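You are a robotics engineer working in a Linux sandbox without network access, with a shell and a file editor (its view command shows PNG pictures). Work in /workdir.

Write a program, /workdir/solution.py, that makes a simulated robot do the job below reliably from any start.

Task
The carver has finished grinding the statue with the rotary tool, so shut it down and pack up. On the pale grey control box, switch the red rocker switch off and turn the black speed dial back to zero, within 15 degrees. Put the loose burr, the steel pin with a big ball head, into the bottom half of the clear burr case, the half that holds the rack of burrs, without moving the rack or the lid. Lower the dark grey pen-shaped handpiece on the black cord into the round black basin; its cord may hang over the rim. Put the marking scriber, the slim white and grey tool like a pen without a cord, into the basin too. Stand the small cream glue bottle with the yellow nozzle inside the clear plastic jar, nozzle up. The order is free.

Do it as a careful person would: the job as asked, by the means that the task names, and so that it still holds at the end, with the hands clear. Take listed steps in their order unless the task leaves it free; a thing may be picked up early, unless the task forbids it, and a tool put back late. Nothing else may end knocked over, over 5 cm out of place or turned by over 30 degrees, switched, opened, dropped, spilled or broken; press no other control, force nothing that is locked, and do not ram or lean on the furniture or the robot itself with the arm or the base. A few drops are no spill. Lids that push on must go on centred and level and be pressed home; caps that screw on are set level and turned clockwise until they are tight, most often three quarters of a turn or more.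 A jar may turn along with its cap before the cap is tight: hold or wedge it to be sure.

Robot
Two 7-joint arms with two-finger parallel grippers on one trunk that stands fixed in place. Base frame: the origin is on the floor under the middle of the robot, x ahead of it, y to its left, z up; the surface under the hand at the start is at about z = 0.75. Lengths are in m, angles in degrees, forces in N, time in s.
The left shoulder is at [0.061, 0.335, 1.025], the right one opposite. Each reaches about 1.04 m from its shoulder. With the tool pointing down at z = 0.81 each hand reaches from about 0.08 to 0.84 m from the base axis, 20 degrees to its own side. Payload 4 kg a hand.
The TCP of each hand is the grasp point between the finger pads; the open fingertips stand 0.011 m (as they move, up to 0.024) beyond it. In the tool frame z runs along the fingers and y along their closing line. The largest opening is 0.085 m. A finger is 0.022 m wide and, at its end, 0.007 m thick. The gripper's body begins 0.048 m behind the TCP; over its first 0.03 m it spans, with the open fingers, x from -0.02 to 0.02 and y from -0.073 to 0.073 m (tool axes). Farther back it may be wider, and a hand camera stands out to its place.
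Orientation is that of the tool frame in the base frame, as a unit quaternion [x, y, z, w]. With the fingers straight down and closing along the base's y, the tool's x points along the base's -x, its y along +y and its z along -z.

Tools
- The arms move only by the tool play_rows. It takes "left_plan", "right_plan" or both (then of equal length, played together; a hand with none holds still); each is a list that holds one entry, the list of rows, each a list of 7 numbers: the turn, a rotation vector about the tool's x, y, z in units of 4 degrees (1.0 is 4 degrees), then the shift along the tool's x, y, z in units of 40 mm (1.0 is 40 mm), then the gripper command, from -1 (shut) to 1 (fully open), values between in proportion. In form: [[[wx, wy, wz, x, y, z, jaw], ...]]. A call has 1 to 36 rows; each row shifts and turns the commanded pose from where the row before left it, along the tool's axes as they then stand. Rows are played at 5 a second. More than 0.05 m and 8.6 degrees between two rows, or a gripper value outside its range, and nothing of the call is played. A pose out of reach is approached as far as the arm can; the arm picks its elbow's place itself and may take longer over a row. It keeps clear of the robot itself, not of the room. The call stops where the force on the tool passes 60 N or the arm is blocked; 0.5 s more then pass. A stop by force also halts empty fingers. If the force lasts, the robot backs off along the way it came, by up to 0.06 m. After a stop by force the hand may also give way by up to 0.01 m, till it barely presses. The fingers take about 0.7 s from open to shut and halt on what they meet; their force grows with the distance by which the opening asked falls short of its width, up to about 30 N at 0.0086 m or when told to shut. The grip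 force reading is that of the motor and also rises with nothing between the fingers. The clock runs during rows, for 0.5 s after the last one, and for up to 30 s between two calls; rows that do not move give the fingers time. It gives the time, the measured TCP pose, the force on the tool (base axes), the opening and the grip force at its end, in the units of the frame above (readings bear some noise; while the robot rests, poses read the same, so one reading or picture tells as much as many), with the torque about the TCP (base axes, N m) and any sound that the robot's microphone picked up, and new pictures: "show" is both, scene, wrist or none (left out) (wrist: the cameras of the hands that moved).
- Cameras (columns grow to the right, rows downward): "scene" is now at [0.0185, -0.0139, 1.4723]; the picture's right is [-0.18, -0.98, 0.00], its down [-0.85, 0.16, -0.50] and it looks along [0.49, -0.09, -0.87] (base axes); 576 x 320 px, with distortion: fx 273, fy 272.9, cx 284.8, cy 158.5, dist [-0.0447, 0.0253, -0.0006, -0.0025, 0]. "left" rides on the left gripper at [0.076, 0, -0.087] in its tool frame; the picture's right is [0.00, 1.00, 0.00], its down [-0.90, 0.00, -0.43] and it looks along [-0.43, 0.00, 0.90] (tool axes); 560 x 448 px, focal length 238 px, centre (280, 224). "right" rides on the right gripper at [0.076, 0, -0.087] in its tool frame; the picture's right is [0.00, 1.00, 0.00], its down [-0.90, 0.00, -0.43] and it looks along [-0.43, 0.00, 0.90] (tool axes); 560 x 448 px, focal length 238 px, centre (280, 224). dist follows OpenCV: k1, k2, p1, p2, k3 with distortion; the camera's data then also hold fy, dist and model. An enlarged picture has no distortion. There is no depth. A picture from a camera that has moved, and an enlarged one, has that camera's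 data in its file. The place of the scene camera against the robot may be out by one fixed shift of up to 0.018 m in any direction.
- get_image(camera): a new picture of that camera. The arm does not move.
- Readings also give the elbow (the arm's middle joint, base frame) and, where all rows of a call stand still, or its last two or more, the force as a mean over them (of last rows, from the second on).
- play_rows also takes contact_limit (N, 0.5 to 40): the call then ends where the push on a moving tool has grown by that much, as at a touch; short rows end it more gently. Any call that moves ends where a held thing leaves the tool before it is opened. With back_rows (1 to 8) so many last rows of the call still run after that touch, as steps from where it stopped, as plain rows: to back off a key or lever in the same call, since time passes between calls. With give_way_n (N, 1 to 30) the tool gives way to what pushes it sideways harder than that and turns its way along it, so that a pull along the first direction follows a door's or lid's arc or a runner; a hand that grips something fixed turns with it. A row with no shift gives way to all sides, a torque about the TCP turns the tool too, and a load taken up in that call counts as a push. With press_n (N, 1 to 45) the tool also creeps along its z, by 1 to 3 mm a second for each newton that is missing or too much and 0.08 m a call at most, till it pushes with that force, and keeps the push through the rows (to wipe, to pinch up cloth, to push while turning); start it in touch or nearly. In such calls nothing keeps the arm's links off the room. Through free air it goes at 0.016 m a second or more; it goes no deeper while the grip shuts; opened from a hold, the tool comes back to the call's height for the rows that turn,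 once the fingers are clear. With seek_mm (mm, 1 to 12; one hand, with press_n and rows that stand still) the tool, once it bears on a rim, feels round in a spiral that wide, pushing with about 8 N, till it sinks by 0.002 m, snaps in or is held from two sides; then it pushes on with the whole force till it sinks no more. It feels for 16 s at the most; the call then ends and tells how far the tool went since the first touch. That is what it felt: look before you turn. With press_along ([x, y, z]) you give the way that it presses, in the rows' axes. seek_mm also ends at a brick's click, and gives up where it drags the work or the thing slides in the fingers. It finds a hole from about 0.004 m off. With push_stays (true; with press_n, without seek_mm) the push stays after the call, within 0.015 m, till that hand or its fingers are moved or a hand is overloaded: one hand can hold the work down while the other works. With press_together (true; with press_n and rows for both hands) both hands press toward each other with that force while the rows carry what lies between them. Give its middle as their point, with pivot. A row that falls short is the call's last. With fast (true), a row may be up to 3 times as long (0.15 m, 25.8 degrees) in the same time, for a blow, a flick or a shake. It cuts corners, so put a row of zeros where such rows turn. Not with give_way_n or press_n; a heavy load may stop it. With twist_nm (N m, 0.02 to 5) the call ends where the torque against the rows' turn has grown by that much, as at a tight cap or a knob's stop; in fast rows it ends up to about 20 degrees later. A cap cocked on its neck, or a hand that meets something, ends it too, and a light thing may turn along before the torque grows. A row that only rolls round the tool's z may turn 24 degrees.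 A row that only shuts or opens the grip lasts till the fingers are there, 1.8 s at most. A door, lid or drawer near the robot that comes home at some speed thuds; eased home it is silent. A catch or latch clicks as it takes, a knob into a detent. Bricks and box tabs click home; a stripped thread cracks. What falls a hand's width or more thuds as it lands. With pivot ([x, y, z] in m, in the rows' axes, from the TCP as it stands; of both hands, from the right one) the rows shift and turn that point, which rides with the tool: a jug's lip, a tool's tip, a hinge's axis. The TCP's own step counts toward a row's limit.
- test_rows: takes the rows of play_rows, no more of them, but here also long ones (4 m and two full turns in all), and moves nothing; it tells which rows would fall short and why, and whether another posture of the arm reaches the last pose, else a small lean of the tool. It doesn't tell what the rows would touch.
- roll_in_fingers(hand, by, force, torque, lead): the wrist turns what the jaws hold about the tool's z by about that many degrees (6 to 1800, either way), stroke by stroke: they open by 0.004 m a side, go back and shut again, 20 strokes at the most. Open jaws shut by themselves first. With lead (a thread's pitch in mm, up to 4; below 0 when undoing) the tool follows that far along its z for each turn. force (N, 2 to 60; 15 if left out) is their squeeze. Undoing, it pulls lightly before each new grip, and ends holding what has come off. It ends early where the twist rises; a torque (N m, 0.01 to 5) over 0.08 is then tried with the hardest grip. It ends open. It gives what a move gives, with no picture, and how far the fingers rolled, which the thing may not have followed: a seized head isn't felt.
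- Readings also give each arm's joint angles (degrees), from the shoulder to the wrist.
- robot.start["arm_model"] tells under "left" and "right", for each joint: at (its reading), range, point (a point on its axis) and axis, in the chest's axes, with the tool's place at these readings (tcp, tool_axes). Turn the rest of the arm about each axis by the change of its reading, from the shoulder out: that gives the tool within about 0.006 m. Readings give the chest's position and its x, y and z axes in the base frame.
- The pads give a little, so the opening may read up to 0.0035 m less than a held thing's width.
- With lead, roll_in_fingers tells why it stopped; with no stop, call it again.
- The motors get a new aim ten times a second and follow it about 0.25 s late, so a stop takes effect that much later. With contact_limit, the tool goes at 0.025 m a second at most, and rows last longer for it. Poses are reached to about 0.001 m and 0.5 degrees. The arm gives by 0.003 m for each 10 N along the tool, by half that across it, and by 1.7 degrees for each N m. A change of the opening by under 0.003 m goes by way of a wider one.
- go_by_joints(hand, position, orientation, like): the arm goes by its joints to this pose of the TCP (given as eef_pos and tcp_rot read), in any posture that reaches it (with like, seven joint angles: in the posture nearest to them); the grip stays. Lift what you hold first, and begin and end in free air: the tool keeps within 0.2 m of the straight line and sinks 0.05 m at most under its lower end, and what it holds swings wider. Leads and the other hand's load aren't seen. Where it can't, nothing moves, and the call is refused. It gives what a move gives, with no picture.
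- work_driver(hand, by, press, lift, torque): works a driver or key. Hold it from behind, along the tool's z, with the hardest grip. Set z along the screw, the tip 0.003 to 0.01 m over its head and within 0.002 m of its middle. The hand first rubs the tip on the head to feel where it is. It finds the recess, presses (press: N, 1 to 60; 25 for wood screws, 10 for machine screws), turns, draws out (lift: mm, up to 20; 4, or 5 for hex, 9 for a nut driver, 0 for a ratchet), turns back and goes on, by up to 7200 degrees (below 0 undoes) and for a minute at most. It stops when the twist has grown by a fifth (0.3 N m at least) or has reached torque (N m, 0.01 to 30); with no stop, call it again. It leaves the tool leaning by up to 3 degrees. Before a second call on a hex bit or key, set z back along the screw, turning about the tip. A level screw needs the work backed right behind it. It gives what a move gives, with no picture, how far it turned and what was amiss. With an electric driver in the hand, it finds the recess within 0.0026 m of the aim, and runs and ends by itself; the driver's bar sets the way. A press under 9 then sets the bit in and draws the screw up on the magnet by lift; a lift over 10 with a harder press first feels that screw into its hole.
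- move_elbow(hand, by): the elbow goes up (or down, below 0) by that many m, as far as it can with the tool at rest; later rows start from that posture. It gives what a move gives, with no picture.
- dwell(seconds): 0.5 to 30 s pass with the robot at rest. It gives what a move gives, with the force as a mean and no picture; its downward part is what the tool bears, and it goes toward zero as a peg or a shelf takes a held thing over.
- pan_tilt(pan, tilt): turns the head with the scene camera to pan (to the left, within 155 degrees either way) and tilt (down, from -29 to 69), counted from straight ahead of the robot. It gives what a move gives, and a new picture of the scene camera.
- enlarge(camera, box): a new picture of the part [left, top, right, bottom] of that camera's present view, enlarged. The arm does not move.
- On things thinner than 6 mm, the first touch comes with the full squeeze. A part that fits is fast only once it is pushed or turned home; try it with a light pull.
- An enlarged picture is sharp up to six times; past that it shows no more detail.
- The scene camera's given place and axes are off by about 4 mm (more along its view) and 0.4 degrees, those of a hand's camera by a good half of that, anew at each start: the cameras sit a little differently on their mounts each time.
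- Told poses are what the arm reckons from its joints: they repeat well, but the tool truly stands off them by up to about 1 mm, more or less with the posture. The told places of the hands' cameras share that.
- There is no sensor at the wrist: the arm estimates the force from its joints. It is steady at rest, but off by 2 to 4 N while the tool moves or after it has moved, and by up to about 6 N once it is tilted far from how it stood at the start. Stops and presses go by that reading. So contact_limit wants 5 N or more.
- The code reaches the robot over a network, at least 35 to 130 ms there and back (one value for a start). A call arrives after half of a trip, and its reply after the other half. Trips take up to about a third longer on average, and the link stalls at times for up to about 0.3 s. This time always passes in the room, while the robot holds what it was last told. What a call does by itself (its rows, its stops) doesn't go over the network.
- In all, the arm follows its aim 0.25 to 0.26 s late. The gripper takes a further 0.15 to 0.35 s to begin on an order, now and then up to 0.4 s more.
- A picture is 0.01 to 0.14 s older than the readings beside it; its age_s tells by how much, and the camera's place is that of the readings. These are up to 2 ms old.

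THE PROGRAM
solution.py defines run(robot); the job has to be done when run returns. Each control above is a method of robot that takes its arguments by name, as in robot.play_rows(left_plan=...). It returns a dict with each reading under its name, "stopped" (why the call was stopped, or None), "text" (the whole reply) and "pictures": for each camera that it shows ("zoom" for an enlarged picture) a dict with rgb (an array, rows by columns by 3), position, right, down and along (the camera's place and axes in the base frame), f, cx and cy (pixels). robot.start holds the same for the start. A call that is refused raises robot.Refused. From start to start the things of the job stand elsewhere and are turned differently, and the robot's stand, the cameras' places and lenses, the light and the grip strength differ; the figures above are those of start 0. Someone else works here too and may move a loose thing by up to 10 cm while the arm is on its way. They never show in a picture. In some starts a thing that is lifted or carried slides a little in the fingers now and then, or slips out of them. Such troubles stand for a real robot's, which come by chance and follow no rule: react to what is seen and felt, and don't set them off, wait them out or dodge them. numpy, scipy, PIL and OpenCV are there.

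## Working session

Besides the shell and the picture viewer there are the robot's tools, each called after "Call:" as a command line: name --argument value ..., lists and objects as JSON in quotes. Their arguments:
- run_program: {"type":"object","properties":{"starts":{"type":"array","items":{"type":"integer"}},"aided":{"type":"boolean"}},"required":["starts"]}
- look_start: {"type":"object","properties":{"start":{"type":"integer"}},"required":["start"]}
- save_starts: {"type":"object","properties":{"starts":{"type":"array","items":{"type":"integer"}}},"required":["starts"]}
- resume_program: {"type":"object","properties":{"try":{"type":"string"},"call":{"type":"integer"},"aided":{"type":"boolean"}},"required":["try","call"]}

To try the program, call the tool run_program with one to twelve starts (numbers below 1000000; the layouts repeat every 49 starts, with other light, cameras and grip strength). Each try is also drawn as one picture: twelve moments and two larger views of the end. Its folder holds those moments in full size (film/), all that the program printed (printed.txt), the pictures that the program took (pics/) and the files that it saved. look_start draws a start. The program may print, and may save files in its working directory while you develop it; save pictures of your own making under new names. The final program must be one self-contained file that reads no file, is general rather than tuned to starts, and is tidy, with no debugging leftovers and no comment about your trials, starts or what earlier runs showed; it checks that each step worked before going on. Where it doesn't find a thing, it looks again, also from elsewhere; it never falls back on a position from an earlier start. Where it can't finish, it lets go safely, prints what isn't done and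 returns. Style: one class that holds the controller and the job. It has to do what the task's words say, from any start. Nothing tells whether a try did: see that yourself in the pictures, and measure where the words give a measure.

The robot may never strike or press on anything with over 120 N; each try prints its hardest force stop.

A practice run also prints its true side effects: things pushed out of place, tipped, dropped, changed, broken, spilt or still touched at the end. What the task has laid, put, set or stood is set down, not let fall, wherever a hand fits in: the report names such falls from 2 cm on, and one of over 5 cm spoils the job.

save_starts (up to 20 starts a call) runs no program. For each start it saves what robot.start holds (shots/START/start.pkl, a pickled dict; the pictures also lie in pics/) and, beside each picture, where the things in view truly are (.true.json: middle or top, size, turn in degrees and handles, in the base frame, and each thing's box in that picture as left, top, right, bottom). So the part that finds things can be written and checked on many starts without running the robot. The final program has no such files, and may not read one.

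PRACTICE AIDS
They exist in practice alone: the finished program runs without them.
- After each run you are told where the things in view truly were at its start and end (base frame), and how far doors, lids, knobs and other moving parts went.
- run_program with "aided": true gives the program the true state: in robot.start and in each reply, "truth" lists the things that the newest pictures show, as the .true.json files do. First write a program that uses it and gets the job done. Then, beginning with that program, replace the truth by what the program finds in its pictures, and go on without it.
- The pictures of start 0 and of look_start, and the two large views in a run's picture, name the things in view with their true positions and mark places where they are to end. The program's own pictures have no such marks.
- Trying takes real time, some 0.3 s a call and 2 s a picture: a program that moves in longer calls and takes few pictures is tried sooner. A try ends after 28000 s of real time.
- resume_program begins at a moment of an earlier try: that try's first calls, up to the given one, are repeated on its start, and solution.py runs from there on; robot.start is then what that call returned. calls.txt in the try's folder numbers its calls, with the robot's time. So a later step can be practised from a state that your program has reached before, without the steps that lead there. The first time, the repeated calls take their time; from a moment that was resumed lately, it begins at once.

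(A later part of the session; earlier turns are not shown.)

Call:
run_program --starts '[1103,1152,1201,1137,1161,1127,1142,980]'

```text
start 1103: the program ran to its end; ended at 80 s after 34 calls; force stops 0; side effects: none; picture: runs/026_start1103/film.png
truly, at the start (base frame, m): power switch middle [0.739, -0.266, 0.842], turned to 14.0 degrees (shut -14.0, open 14.0); speed dial middle [0.799, -0.3, 0.853], turned to 150.0 degrees (shut 0.0, open 270.0); round burr middle [0.386, -0.34, 0.753], turned -87.0 degrees; burr case top [0.27, -0.255, 0.754], turned 26.0 degrees; rotary handpiece middle [0.676, 0.281, 0.763], turned 126.0 degrees; black rubber basin top [0.34, 0.04, 0.754], turned -90.0 degrees; marking scriber middle [0.506, 0.263, 0.759], turned 98.0 degrees; glue bottle middle [0.265, 0.309, 0.799], turned 172.0 degrees; plastic jar top [0.4, 0.32, 0.753], turned -90.0 degrees; plastic jar middle [0.4, 0.32, 0.797], turned -90.0 degrees; black rubber basin middle [0.34, 0.04, 0.786], turned -90.0 degrees; whetstone soaking trough middle [0.56, -0.625, 0.777], turned 0.0 degrees; burr case lid middle [0.304, -0.325, 0.753], turned to 180.0 degrees (shut 0.0, open 180.0); large whetstone middle [0.58, -0.53, 0.764], turned -10.0 degrees; drum burr middle [0.23, -0.284, 0.781], turned 26.0 degrees; ball burr middle [0.235, -0.283, 0.778], turned 26.0 degrees
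truly, at the end (base frame, m): power switch middle [0.739, -0.266, 0.842], turned to 14.0 degrees (shut -14.0, open 14.0); speed dial middle [0.799, -0.3, 0.853], turned to 150.0 degrees (shut 0.0, open 270.0); round burr middle [0.269, -0.259, 0.757], turned -80.0 degrees; burr case top [0.27, -0.255, 0.754], turned 26.0 degrees; rotary handpiece middle [0.676, 0.281, 0.763], turned 126.0 degrees; black rubber basin top [0.34, 0.04, 0.754], turned -90.0 degrees; marking scriber middle [0.506, 0.263, 0.759], turned 98.0 degrees; glue bottle middle [0.265, 0.309, 0.799], turned 172.0 degrees; plastic jar top [0.4, 0.32, 0.753], turned -90.0 degrees; plastic jar middle [0.4, 0.32, 0.797], turned -90.0 degrees; whetstone soaking trough middle [0.56, -0.625, 0.777], turned 0.0 degrees; large whetstone middle [0.58, -0.53, 0.764], turned -10.0 degrees; burr case lid middle [0.304, -0.325, 0.753], turned to 180.0 degrees (shut 0.0, open 180.0); drum burr middle [0.23, -0.284, 0.781], turned 26.0 degrees; cone burr middle [0.245, -0.277, 0.781], turned 26.0 degrees; ball burr middle [0.235, -0.283, 0.778], turned 26.0 degrees
truly, parts that move: power switch turns from -14 (shut) to 14 (open) degrees: 14 at the start, 14 to 14 on the way, 14 at the end; speed dial turns from 0 (shut) to 270 (open) degrees: 150 at the start, 150 to 150 on the way, 150 at the end; burr case lid turns from 0 (shut) to 180 (open) degrees: 180 at the start, 180 to 180 on the way, 180 at the end; burr rack turns from 0 (shut) to 75 (open) degrees: 72.3 at the start, 72.3 to 72.3 on the way, 72.3 at the end
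burr True

start 1152: the program ran to its end; ended at 77 s after 33 calls; force stops 0; side effects: none; picture: runs/026_start1152/film.png
truly, at the start (base frame, m): power switch middle [0.739, -0.266, 0.842], turned to 14.0 degrees (shut -14.0, open 14.0); speed dial middle [0.799, -0.3, 0.853], turned to 150.0 degrees (shut 0.0, open 270.0); round burr middle [0.386, -0.34, 0.753], turned -87.0 degrees; burr case top [0.27, -0.255, 0.754], turned 26.0 degrees; rotary handpiece middle [0.676, 0.281, 0.763], turned 126.0 degrees; black rubber basin top [0.34, 0.04, 0.754], turned -90.0 degrees; marking scriber middle [0.506, 0.263, 0.759], turned 98.0 degrees; glue bottle middle [0.265, 0.309, 0.799], turned 172.0 degrees; plastic jar top [0.4, 0.32, 0.753], turned -90.0 degrees; handpiece rest middle [0.56, -0.3, 0.765], turned -90.0 degrees; ball burr middle [0.314, -0.244, 0.779], turned 26.0 degrees; needle burr middle [0.319, -0.241, 0.781], turned 26.0 degrees; drum burr middle [0.309, -0.248, 0.776], turned 26.0 degrees; flame burr middle [0.303, -0.249, 0.781], turned 26.0 degrees; direction switch middle [0.736, -0.318, 0.845], slid to 0.0 (shut 0.0, open 0.016); plastic jar middle [0.4, 0.32, 0.797], turned -90.0 degrees
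truly, at the end (base frame, m): power switch middle [0.739, -0.266, 0.842], turned to 14.0 degrees (shut -14.0, open 14.0); speed dial middle [0.799, -0.3, 0.853], turned to 150.0 degrees (shut 0.0, open 270.0); round burr middle [0.267, -0.261, 0.757], turned 115.0 degrees; burr case top [0.27, -0.255, 0.754], turned 26.0 degrees; rotary handpiece middle [0.676, 0.281, 0.763], turned 126.0 degrees; black rubber basin top [0.34, 0.04, 0.754], turned -90.0 degrees; marking scriber middle [0.506, 0.263, 0.759], turned 98.0 degrees; glue bottle middle [0.265, 0.309, 0.799], turned 172.0 degrees; plastic jar top [0.4, 0.32, 0.753], turned -90.0 degrees; plastic jar middle [0.4, 0.32, 0.797], turned -90.0 degrees; whetstone soaking trough middle [0.56, -0.625, 0.777], turned 0.0 degrees; large whetstone middle [0.58, -0.53, 0.764], turned -10.0 degrees; burr case lid middle [0.304, -0.325, 0.753], turned to 180.0 degrees (shut 0.0, open 180.0); drum burr middle [0.23, -0.284, 0.781], turned 26.0 degrees; cone burr middle [0.245, -0.277, 0.781], turned 26.0 degrees; ball burr middle [0.235, -0.283, 0.778], turned 26.0 degrees
truly, parts that move: power switch turns from -14 (shut) to 14 (open) degrees: 14 at the start, 14 to 14 on the way, 14 at the end; speed dial turns from 0 (shut) to 270 (open) degrees: 150 at the start, 150 to 150 on the way, 150 at the end; direction switch slides from 0 (shut) to 16 (open) mm: 0 at the start, 0 to 0 on the way, 0 at the end; burr case lid turns from 0 (shut) to 180 (open) degrees: 180 at the start, 180 to 180 on the way, 180 at the end; burr rack turns from 0 (shut) to 75 (open) degrees: 72.3 at the start, 72.3 to 72.3 on the way, 72.3 at the end
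burr True

start 1201: the program ran to its end; ended at 75 s after 34 calls; force stops 0; side effects: none; picture: runs/026_start1201/film.png
truly, at the start (base frame, m): power switch middle [0.739, -0.266, 0.842], turned to 14.0 degrees (shut -14.0, open 14.0); speed dial middle [0.799, -0.3, 0.853], turned to 150.0 degrees (shut 0.0, open 270.0); round burr middle [0.386, -0.34, 0.753], turned -87.0 degrees; burr case top [0.27, -0.255, 0.754], turned 26.0 degrees; rotary handpiece middle [0.676, 0.281, 0.763], turned 126.0 degrees; black rubber basin top [0.34, 0.04, 0.754], turned -90.0 degrees; marking scriber middle [0.506, 0.263, 0.759], turned 98.0 degrees; glue bottle middle [0.265, 0.309, 0.799], turned 172.0 degrees; plastic jar top [0.4, 0.32, 0.753], turned -90.0 degrees; plastic jar middle [0.4, 0.32, 0.797], turned -90.0 degrees; black rubber basin middle [0.34, 0.04, 0.786], turned -90.0 degrees; whetstone soaking trough middle [0.56, -0.625, 0.777], turned 0.0 degrees; burr case lid middle [0.304, -0.324, 0.753], turned to 180.0 degrees (shut 0.0, open 180.0); large whetstone middle [0.58, -0.53, 0.764], turned -10.0 degrees; drum burr middle [0.23, -0.284, 0.781], turned 26.0 degrees; ball burr middle [0.236, -0.283, 0.778], turned 26.0 degrees
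truly, at the end (base frame, m): power switch middle [0.739, -0.266, 0.842], turned to 14.0 degrees (shut -14.0, open 14.0); speed dial middle [0.799, -0.3, 0.853], turned to 150.0 degrees (shut 0.0, open 270.0); round burr middle [0.263, -0.267, 0.757], turned -67.0 degrees; burr case top [0.27, -0.255, 0.754], turned 26.0 degrees; rotary handpiece middle [0.676, 0.281, 0.763], turned 126.0 degrees; black rubber basin top [0.34, 0.04, 0.754], turned -90.0 degrees; marking scriber middle [0.506, 0.263, 0.759], turned 98.0 degrees; glue bottle middle [0.265, 0.309, 0.799], turned 172.0 degrees; plastic jar top [0.4, 0.32, 0.753], turned -90.0 degrees; plastic jar middle [0.4, 0.32, 0.797], turned -90.0 degrees; whetstone soaking trough middle [0.56, -0.625, 0.777], turned 0.0 degrees; large whetstone middle [0.58, -0.53, 0.764], turned -10.0 degrees; burr case lid middle [0.304, -0.324, 0.753], turned to 180.0 degrees (shut 0.0, open 180.0); drum burr middle [0.23, -0.284, 0.781], turned 26.0 degrees; cone burr middle [0.246, -0.277, 0.781], turned 26.0 degrees; ball burr middle [0.236, -0.283, 0.778], turned 26.0 degrees
truly, parts that move: power switch turns from -14 (shut) to 14 (open) degrees: 14 at the start, 14 to 14 on the way, 14 at the end; speed dial turns from 0 (shut) to 270 (open) degrees: 150 at the start, 150 to 150 on the way, 150 at the end; burr case lid turns from 0 (shut) to 180 (open) degrees: 180 at the start, 180 to 180 on the way, 180 at the end; burr rack turns from 0 (shut) to 75 (open) degrees: 72.3 at the start, 72.3 to 72.3 on the way, 72.3 at the end
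burr True

start 1137: the program ran to its end; ended at 70 s after 33 calls; force stops 0; side effects: none; picture: runs/026_start1137/film.png
truly, at the start (base frame, m): power switch middle [0.739, -0.216, 0.842], turned to 14.0 degrees (shut -14.0, open 14.0); speed dial middle [0.799, -0.25, 0.853], turned to 150.0 degrees (shut 0.0, open 270.0); round burr middle [0.386, -0.29, 0.753], turned -90.0 degrees; burr case top [0.341, -0.199, 0.754], turned -44.0 degrees; rotary handpiece middle [0.676, 0.331, 0.763], turned 126.0 degrees; black rubber basin top [0.34, 0.09, 0.754], turned -90.0 degrees; marking scriber middle [0.506, 0.313, 0.759], turned 98.0 degrees; glue bottle middle [0.225, 0.437, 0.799], turned -7.0 degrees; whetstone soaking trough middle [0.56, -0.575, 0.777], turned 0.0 degrees; black rubber basin middle [0.34, 0.09, 0.786], turned -90.0 degrees; plastic jar middle [0.4, 0.37, 0.797], turned -90.0 degrees; large whetstone middle [0.58, -0.48, 0.764], turned -10.0 degrees; collet ring middle [0.676, 0.331, 0.763], turned to -0.0 degrees (shut 0.0, open 60.0); handpiece cord middle [0.609, -0.029, 0.753]
truly, at the end (base frame, m): power switch middle [0.739, -0.216, 0.842], turned to 14.0 degrees (shut -14.0, open 14.0); speed dial middle [0.799, -0.25, 0.853], turned to 150.0 degrees (shut 0.0, open 270.0); round burr middle [0.347, -0.182, 0.757], turned -128.0 degrees; burr case top [0.341, -0.199, 0.754], turned -44.0 degrees; rotary handpiece middle [0.676, 0.331, 0.763], turned 126.0 degrees; black rubber basin top [0.34, 0.09, 0.754], turned -90.0 degrees; marking scriber middle [0.506, 0.313, 0.759], turned 98.0 degrees; glue bottle middle [0.225, 0.437, 0.799], turned -7.0 degrees; plastic jar top [0.4, 0.37, 0.753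], turned -90.0 degrees; plastic jar middle [0.4, 0.37, 0.797], turned -90.0 degrees; whetstone soaking trough middle [0.56, -0.575, 0.777], turned 0.0 degrees; large whetstone middle [0.58, -0.48, 0.764], turned -10.0 degrees; needle burr middle [0.37, -0.24, 0.781], turned -44.0 degrees; ball burr middle [0.366, -0.236, 0.779], turned -44.0 degrees; drum burr middle [0.361, -0.233, 0.776], turned -44.0 degrees; flame burr middle [0.358, -0.228, 0.781], turned -44.0 degrees
truly, parts that move: power switch turns from -14 (shut) to 14 (open) degrees: 14 at the start, 14 to 14 on the way, 14 at the end; speed dial turns from 0 (shut) to 270 (open) degrees: 150 at the start, 150 to 150 on the way, 150 at the end; collet ring turns from 0 (shut) to 60 (open) degrees: -0 at the start, -0 to -0 on the way, -0 at the end; burr rack turns from 0 (shut) to 75 (open) degrees: 72.1 at the start, 72.1 to 72.1 on the way, 72.1 at the end; burr case lid turns from 0 (shut) to 180 (open) degrees: 180 at the start, 180 to 180 on the way, 180 at the end
burr True

start 1161: the program ran to its end; ended at 70 s after 33 calls; force stops 0; side effects: none; picture: runs/026_start1161/film.png
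truly, at the start (base frame, m): power switch middle [0.789, -0.316, 0.842], turned to 14.0 degrees (shut -14.0, open 14.0); speed dial middle [0.849, -0.35, 0.853], turned to 150.0 degrees (shut 0.0, open 270.0); round burr middle [0.436, -0.39, 0.753], turned -90.0 degrees; burr case top [0.392, -0.266, 0.754], turned -30.0 degrees; rotary handpiece middle [0.726, 0.231, 0.763], turned 126.0 degrees; black rubber basin top [0.39, -0.01, 0.754], turned -90.0 degrees; marking scriber middle [0.556, 0.213, 0.759], turned 98.0 degrees; glue bottle middle [0.314, 0.442, 0.799], turned -124.0 degrees; plastic jar top [0.45, 0.27, 0.753], turned -90.0 degrees; plastic jar middle [0.45, 0.27, 0.797], turned -90.0 degrees; drum burr middle [0.345, -0.249, 0.781], turned -30.0 degrees; black rubber basin middle [0.39, -0.01, 0.786], turned -90.0 degrees; burr rack middle [0.385, -0.279, 0.765], turned to 72.1 degrees (shut 0.0, open 75.0); burr case middle [0.392, -0.266, 0.756], turned -30.0 degrees; burr case lid middle [0.354, -0.333, 0.753], turned to 180.0 degrees (shut 0.0, open 180.0); handpiece rest middle [0.61, -0.35, 0.765], turned -90.0 degrees
truly, at the end (base frame, m): power switch middle [0.789, -0.316, 0.842], turned to 14.0 degrees (shut -14.0, open 14.0); speed dial middle [0.849, -0.35, 0.853], turned to 150.0 degrees (shut 0.0, open 270.0); round burr middle [0.39, -0.264, 0.757], turned -130.0 degrees; burr case top [0.393, -0.266, 0.754], turned -30.0 degrees; rotary handpiece middle [0.726, 0.231, 0.763], turned 126.0 degrees; black rubber basin top [0.39, -0.01, 0.754], turned -90.0 degrees; marking scriber middle [0.556, 0.213, 0.759], turned 98.0 degrees; glue bottle middle [0.314, 0.442, 0.799], turned -124.0 degrees; plastic jar top [0.45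, 0.27, 0.753], turned -90.0 degrees; plastic jar middle [0.45, 0.27, 0.797], turned -90.0 degrees; burr case lid middle [0.354, -0.333, 0.753], turned to 180.0 degrees (shut 0.0, open 180.0); ball burr middle [0.426, -0.295, 0.779], turned -30.0 degrees; needle burr middle [0.431, -0.298, 0.781], turned -30.0 degrees; flame burr middle [0.416, -0.289, 0.781], turned -30.0 degrees; drum burr middle [0.42, -0.293, 0.776], turned -30.0 degrees; drum burr middle [0.396, -0.277, 0.781], turned -30.0 degrees
truly, parts that move: power switch turns from -14 (shut) to 14 (open) degrees: 14 at the start, 14 to 14 on the way, 14 at the end; speed dial turns from 0 (shut) to 270 (open) degrees: 150 at the start, 150 to 150 on the way, 150 at the end; burr rack turns from 0 (shut) to 75 (open) degrees: 72.1 at the start, 72.1 to 72.1 on the way, 72.1 at the end; burr case lid turns from 0 (shut) to 180 (open) degrees: 180 at the start, 180 to 180 on the way, 180 at the end
burr True

start 1127: the program ran to its end; ended at 70 s after 33 calls; force stops 0; side effects: none; picture: runs/026_start1127/film.png
truly, at the start (base frame, m): power switch middle [0.739, -0.316, 0.842], turned to 14.0 degrees (shut -14.0, open 14.0); speed dial middle [0.799, -0.35, 0.853], turned to 150.0 degrees (shut 0.0, open 270.0); round burr middle [0.386, -0.39, 0.753], turned -90.0 degrees; burr case top [0.3, -0.291, 0.754], turned -4.0 degrees; rotary handpiece middle [0.676, 0.231, 0.763], turned 126.0 degrees; black rubber basin top [0.34, -0.01, 0.754], turned -90.0 degrees; marking scriber middle [0.506, 0.213, 0.759], turned 98.0 degrees; glue bottle middle [0.233, 0.228, 0.799], turned -176.0 degrees; plastic jar top [0.4, 0.27, 0.753], turned -90.0 degrees; black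 rubber basin middle [0.34, -0.01, 0.786], turned -90.0 degrees; plastic jar middle [0.4, 0.27, 0.797], turned -90.0 degrees; burr case lid middle [0.295, -0.368, 0.753], turned to 180.0 degrees (shut 0.0, open 180.0); drum burr middle [0.308, -0.3, 0.781], turned -4.0 degrees; flame burr middle [0.331, -0.302, 0.781], turned -4.0 degrees; cone burr middle [0.268, -0.297, 0.781], turned -4.0 degrees; ball burr middle [0.343, -0.303, 0.779], turned -4.0 degrees
truly, at the end (base frame, m): power switch middle [0.739, -0.316, 0.842], turned to 14.0 degrees (shut -14.0, open 14.0); speed dial middle [0.799, -0.35, 0.853], turned to 150.0 degrees (shut 0.0, open 270.0); round burr middle [0.292, -0.294, 0.757], turned 58.0 degrees; burr case top [0.3, -0.291, 0.754], turned -4.0 degrees; rotary handpiece middle [0.676, 0.231, 0.763], turned 126.0 degrees; black rubber basin top [0.34, -0.01, 0.754], turned -90.0 degrees; marking scriber middle [0.506, 0.213, 0.759], turned 98.0 degrees; glue bottle middle [0.233, 0.228, 0.799], turned -176.0 degrees; plastic jar top [0.4, 0.27, 0.753], turned -90.0 degrees; plastic jar middle [0.4, 0.27, 0.797], turned -90.0 degrees; burr case lid middle [0.295, -0.368, 0.753], turned to 180.0 degrees (shut 0.0, open 180.0); large whetstone middle [0.58, -0.58, 0.764], turned -10.0 degrees; whetstone soaking trough middle [0.56, -0.675, 0.777], turned 0.0 degrees; ball burr middle [0.343, -0.303, 0.779], turned -4.0 degrees; flame burr middle [0.331, -0.302, 0.781], turned -4.0 degrees; needle burr middle [0.349, -0.303, 0.781], turned -4.0 degrees
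truly, parts that move: power switch turns from -14 (shut) to 14 (open) degrees: 14 at the start, 14 to 14 on the way, 14 at the end; speed dial turns from 0 (shut) to 270 (open) degrees: 150 at the start, 150 to 150 on the way, 150 at the end; burr case lid turns from 0 (shut) to 180 (open) degrees: 180 at the start, 180 to 180 on the way, 180 at the end; burr rack turns from 0 (shut) to 75 (open) degrees: 72.1 at the start, 72.1 to 72.1 on the way, 72.1 at the end
burr True

start 1142: the program ran to its end; ended at 77 s after 33 calls; force stops 0; side effects: none; picture: runs/026_start1142/film.png
truly, at the start (base frame, m): power switch middle [0.739, -0.266, 0.842], turned to 14.0 degrees (shut -14.0, open 14.0); speed dial middle [0.799, -0.3, 0.853], turned to 150.0 degrees (shut 0.0, open 270.0); round burr middle [0.386, -0.34, 0.753], turned -90.0 degrees; burr case top [0.25, -0.269, 0.754], turned 27.0 degrees; rotary handpiece middle [0.676, 0.281, 0.763], turned 126.0 degrees; black rubber basin top [0.34, 0.04, 0.754], turned -90.0 degrees; marking scriber middle [0.506, 0.263, 0.759], turned 98.0 degrees; glue bottle middle [0.299, 0.288, 0.799], turned -44.0 degrees; plastic jar top [0.4, 0.32, 0.753], turned -90.0 degrees; handpiece rest middle [0.56, -0.3, 0.765], turned -90.0 degrees; handpiece cord middle [0.609, -0.079, 0.753]; direction switch middle [0.736, -0.318, 0.845], slid to 0.0 (shut 0.0, open 0.016); pale stick offcut middle [0.686, -0.058, 0.756], turned -68.0 degrees; plastic jar middle [0.4, 0.32, 0.797], turned -90.0 degrees; motor control box middle [0.78, -0.3, 0.794], turned -90.0 degrees; black rubber basin middle [0.34, 0.04, 0.786], turned -90.0 degrees
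truly, at the end (base frame, m): power switch middle [0.739, -0.266, 0.842], turned to 14.0 degrees (shut -14.0, open 14.0); speed dial middle [0.799, -0.3, 0.853], turned to 150.0 degrees (shut 0.0, open 270.0); round burr middle [0.243, -0.275, 0.757], turned -77.0 degrees; burr case top [0.25, -0.269, 0.754], turned 27.0 degrees; rotary handpiece middle [0.676, 0.281, 0.763], turned 126.0 degrees; black rubber basin top [0.34, 0.04, 0.754], turned -90.0 degrees; marking scriber middle [0.506, 0.263, 0.759], turned 98.0 degrees; glue bottle middle [0.299, 0.288, 0.799], turned -44.0 degrees; plastic jar top [0.4, 0.32, 0.753], turned -90.0 degrees; plastic jar middle [0.4, 0.32, 0.797], turned -90.0 degrees; whetstone soaking trough middle [0.56, -0.625, 0.777], turned 0.0 degrees; large whetstone middle [0.58, -0.53, 0.764], turned -10.0 degrees; burr case lid middle [0.285, -0.338, 0.753], turned to 180.0 degrees (shut 0.0, open 180.0); drum burr middle [0.21, -0.299, 0.781], turned 27.0 degrees; cone burr middle [0.226, -0.291, 0.781], turned 27.0 degrees; ball burr middle [0.216, -0.297, 0.778], turned 27.0 degrees
truly, parts that move: power switch turns from -14 (shut) to 14 (open) degrees: 14 at the start, 14 to 14 on the way, 14 at the end; speed dial turns from 0 (shut) to 270 (open) degrees: 150 at the start, 150 to 150 on the way, 150 at the end; direction switch slides from 0 (shut) to 16 (open) mm: 0 at the start, 0 to 0 on the way, 0 at the end; burr case lid turns from 0 (shut) to 180 (open) degrees: 180 at the start, 180 to 180 on the way, 180 at the end; burr rack turns from 0 (shut) to 75 (open) degrees: 72.1 at the start, 72.1 to 72.1 on the way, 72.1 at the end; collet ring turns from 0 (shut) to 60 (open) degrees: -0 at the start, -0 to -0 on the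 way, -0 at the end
burr True

start 980: the program ran to its end; ended at 79 s after 36 calls; force stops 0; side effects: none; picture: runs/026_start980/film.png
truly, at the start (base frame, m): power switch middle [0.739, -0.316, 0.842], turned to 14.0 degrees (shut -14.0, open 14.0); speed dial middle [0.799, -0.35, 0.853], turned to 150.0 degrees (shut 0.0, open 270.0); round burr middle [0.386, -0.39, 0.753], turned -90.0 degrees; burr case top [0.3, -0.291, 0.754], turned -4.0 degrees; rotary handpiece middle [0.676, 0.231, 0.763], turned 126.0 degrees; black rubber basin top [0.34, -0.01, 0.754], turned -90.0 degrees; marking scriber middle [0.506, 0.213, 0.759], turned 98.0 degrees; glue bottle middle [0.233, 0.228, 0.799], turned -176.0 degrees; plastic jar top [0.4, 0.27, 0.753], turned -90.0 degrees; ball burr middle [0.343, -0.303, 0.779], turned -4.0 degrees; needle burr middle [0.349, -0.303, 0.781], turned -4.0 degrees; flame burr middle [0.331, -0.302, 0.781], turned -4.0 degrees; drum burr middle [0.337, -0.304, 0.776], turned -4.0 degrees; drum burr middle [0.308, -0.3, 0.781], turned -4.0 degrees; ball burr middle [0.314, -0.302, 0.776], turned -4.0 degrees; handpiece rest middle [0.56, -0.35, 0.765], turned -90.0 degrees
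truly, at the end (base frame, m): power switch middle [0.739, -0.316, 0.842], turned to 14.0 degrees (shut -14.0, open 14.0); speed dial middle [0.799, -0.35, 0.853], turned to 150.0 degrees (shut 0.0, open 270.0); round burr middle [0.289, -0.269, 0.757], turned 106.0 degrees; burr case top [0.3, -0.291, 0.754], turned -4.0 degrees; rotary handpiece middle [0.676, 0.231, 0.763], turned 126.0 degrees; black rubber basin top [0.34, -0.01, 0.754], turned -90.0 degrees; marking scriber middle [0.506, 0.213, 0.759], turned 98.0 degrees; glue bottle middle [0.233, 0.228, 0.799], turned -176.0 degrees; plastic jar top [0.4, 0.27, 0.753], turned -90.0 degrees; plastic jar middle [0.4, 0.27, 0.797], turned -90.0 degrees; burr case lid middle [0.295, -0.368, 0.753], turned to 180.0 degrees (shut 0.0, open 180.0); large whetstone middle [0.58, -0.58, 0.764], turned -10.0 degrees; whetstone soaking trough middle [0.56, -0.675, 0.777], turned 0.0 degrees; ball burr middle [0.343, -0.303, 0.779], turned -4.0 degrees; flame burr middle [0.331, -0.302, 0.781], turned -4.0 degrees; needle burr middle [0.349, -0.303, 0.781], turned -4.0 degrees
truly, parts that move: power switch turns from -14 (shut) to 14 (open) degrees: 14 at the start, 14 to 14 on the way, 14 at the end; speed dial turns from 0 (shut) to 270 (open) degrees: 150 at the start, 150 to 150 on the way, 150 at the end; burr case lid turns from 0 (shut) to 180 (open) degrees: 180 at the start, 180 to 180 on the way, 180 at the end; burr rack turns from 0 (shut) to 75 (open) degrees: 72.1 at the start, 72.1 to 72.1 on the way, 72.1 at the end
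burr True
```

```bash
cd /workdir; cat dev/build.sh; dev/build.sh; awk 'length>120' solution.py | wc -l; grep -n -i "DEV\|truth\|open(\|pickle" solution.py; python -m pyflakes solution.py 2>&1 | head; cp solution.py sol_027.py; rm -rf src_027; cp -r src src_027
```

```text
#!/bin/bash
cd /workdir
python3 - "$@" <<'PY'
import glob,sys
s='\n\n\n'.join(open(f).read().strip('\n') for f in sorted(glob.glob('src/*.py')))+'\n'
if 'dev' in sys.argv: s+=open('dev/debug.py').read()
for a in sys.argv[1:]:
    if a.endswith('.py'): s+=open(a).read()
open('solution.py','w').write(s); compile(s,'solution.py','exec'); print(len(s.split('\n')),'lines')
PY
1310 lines
0
python3.13: No module named pyflakes
```

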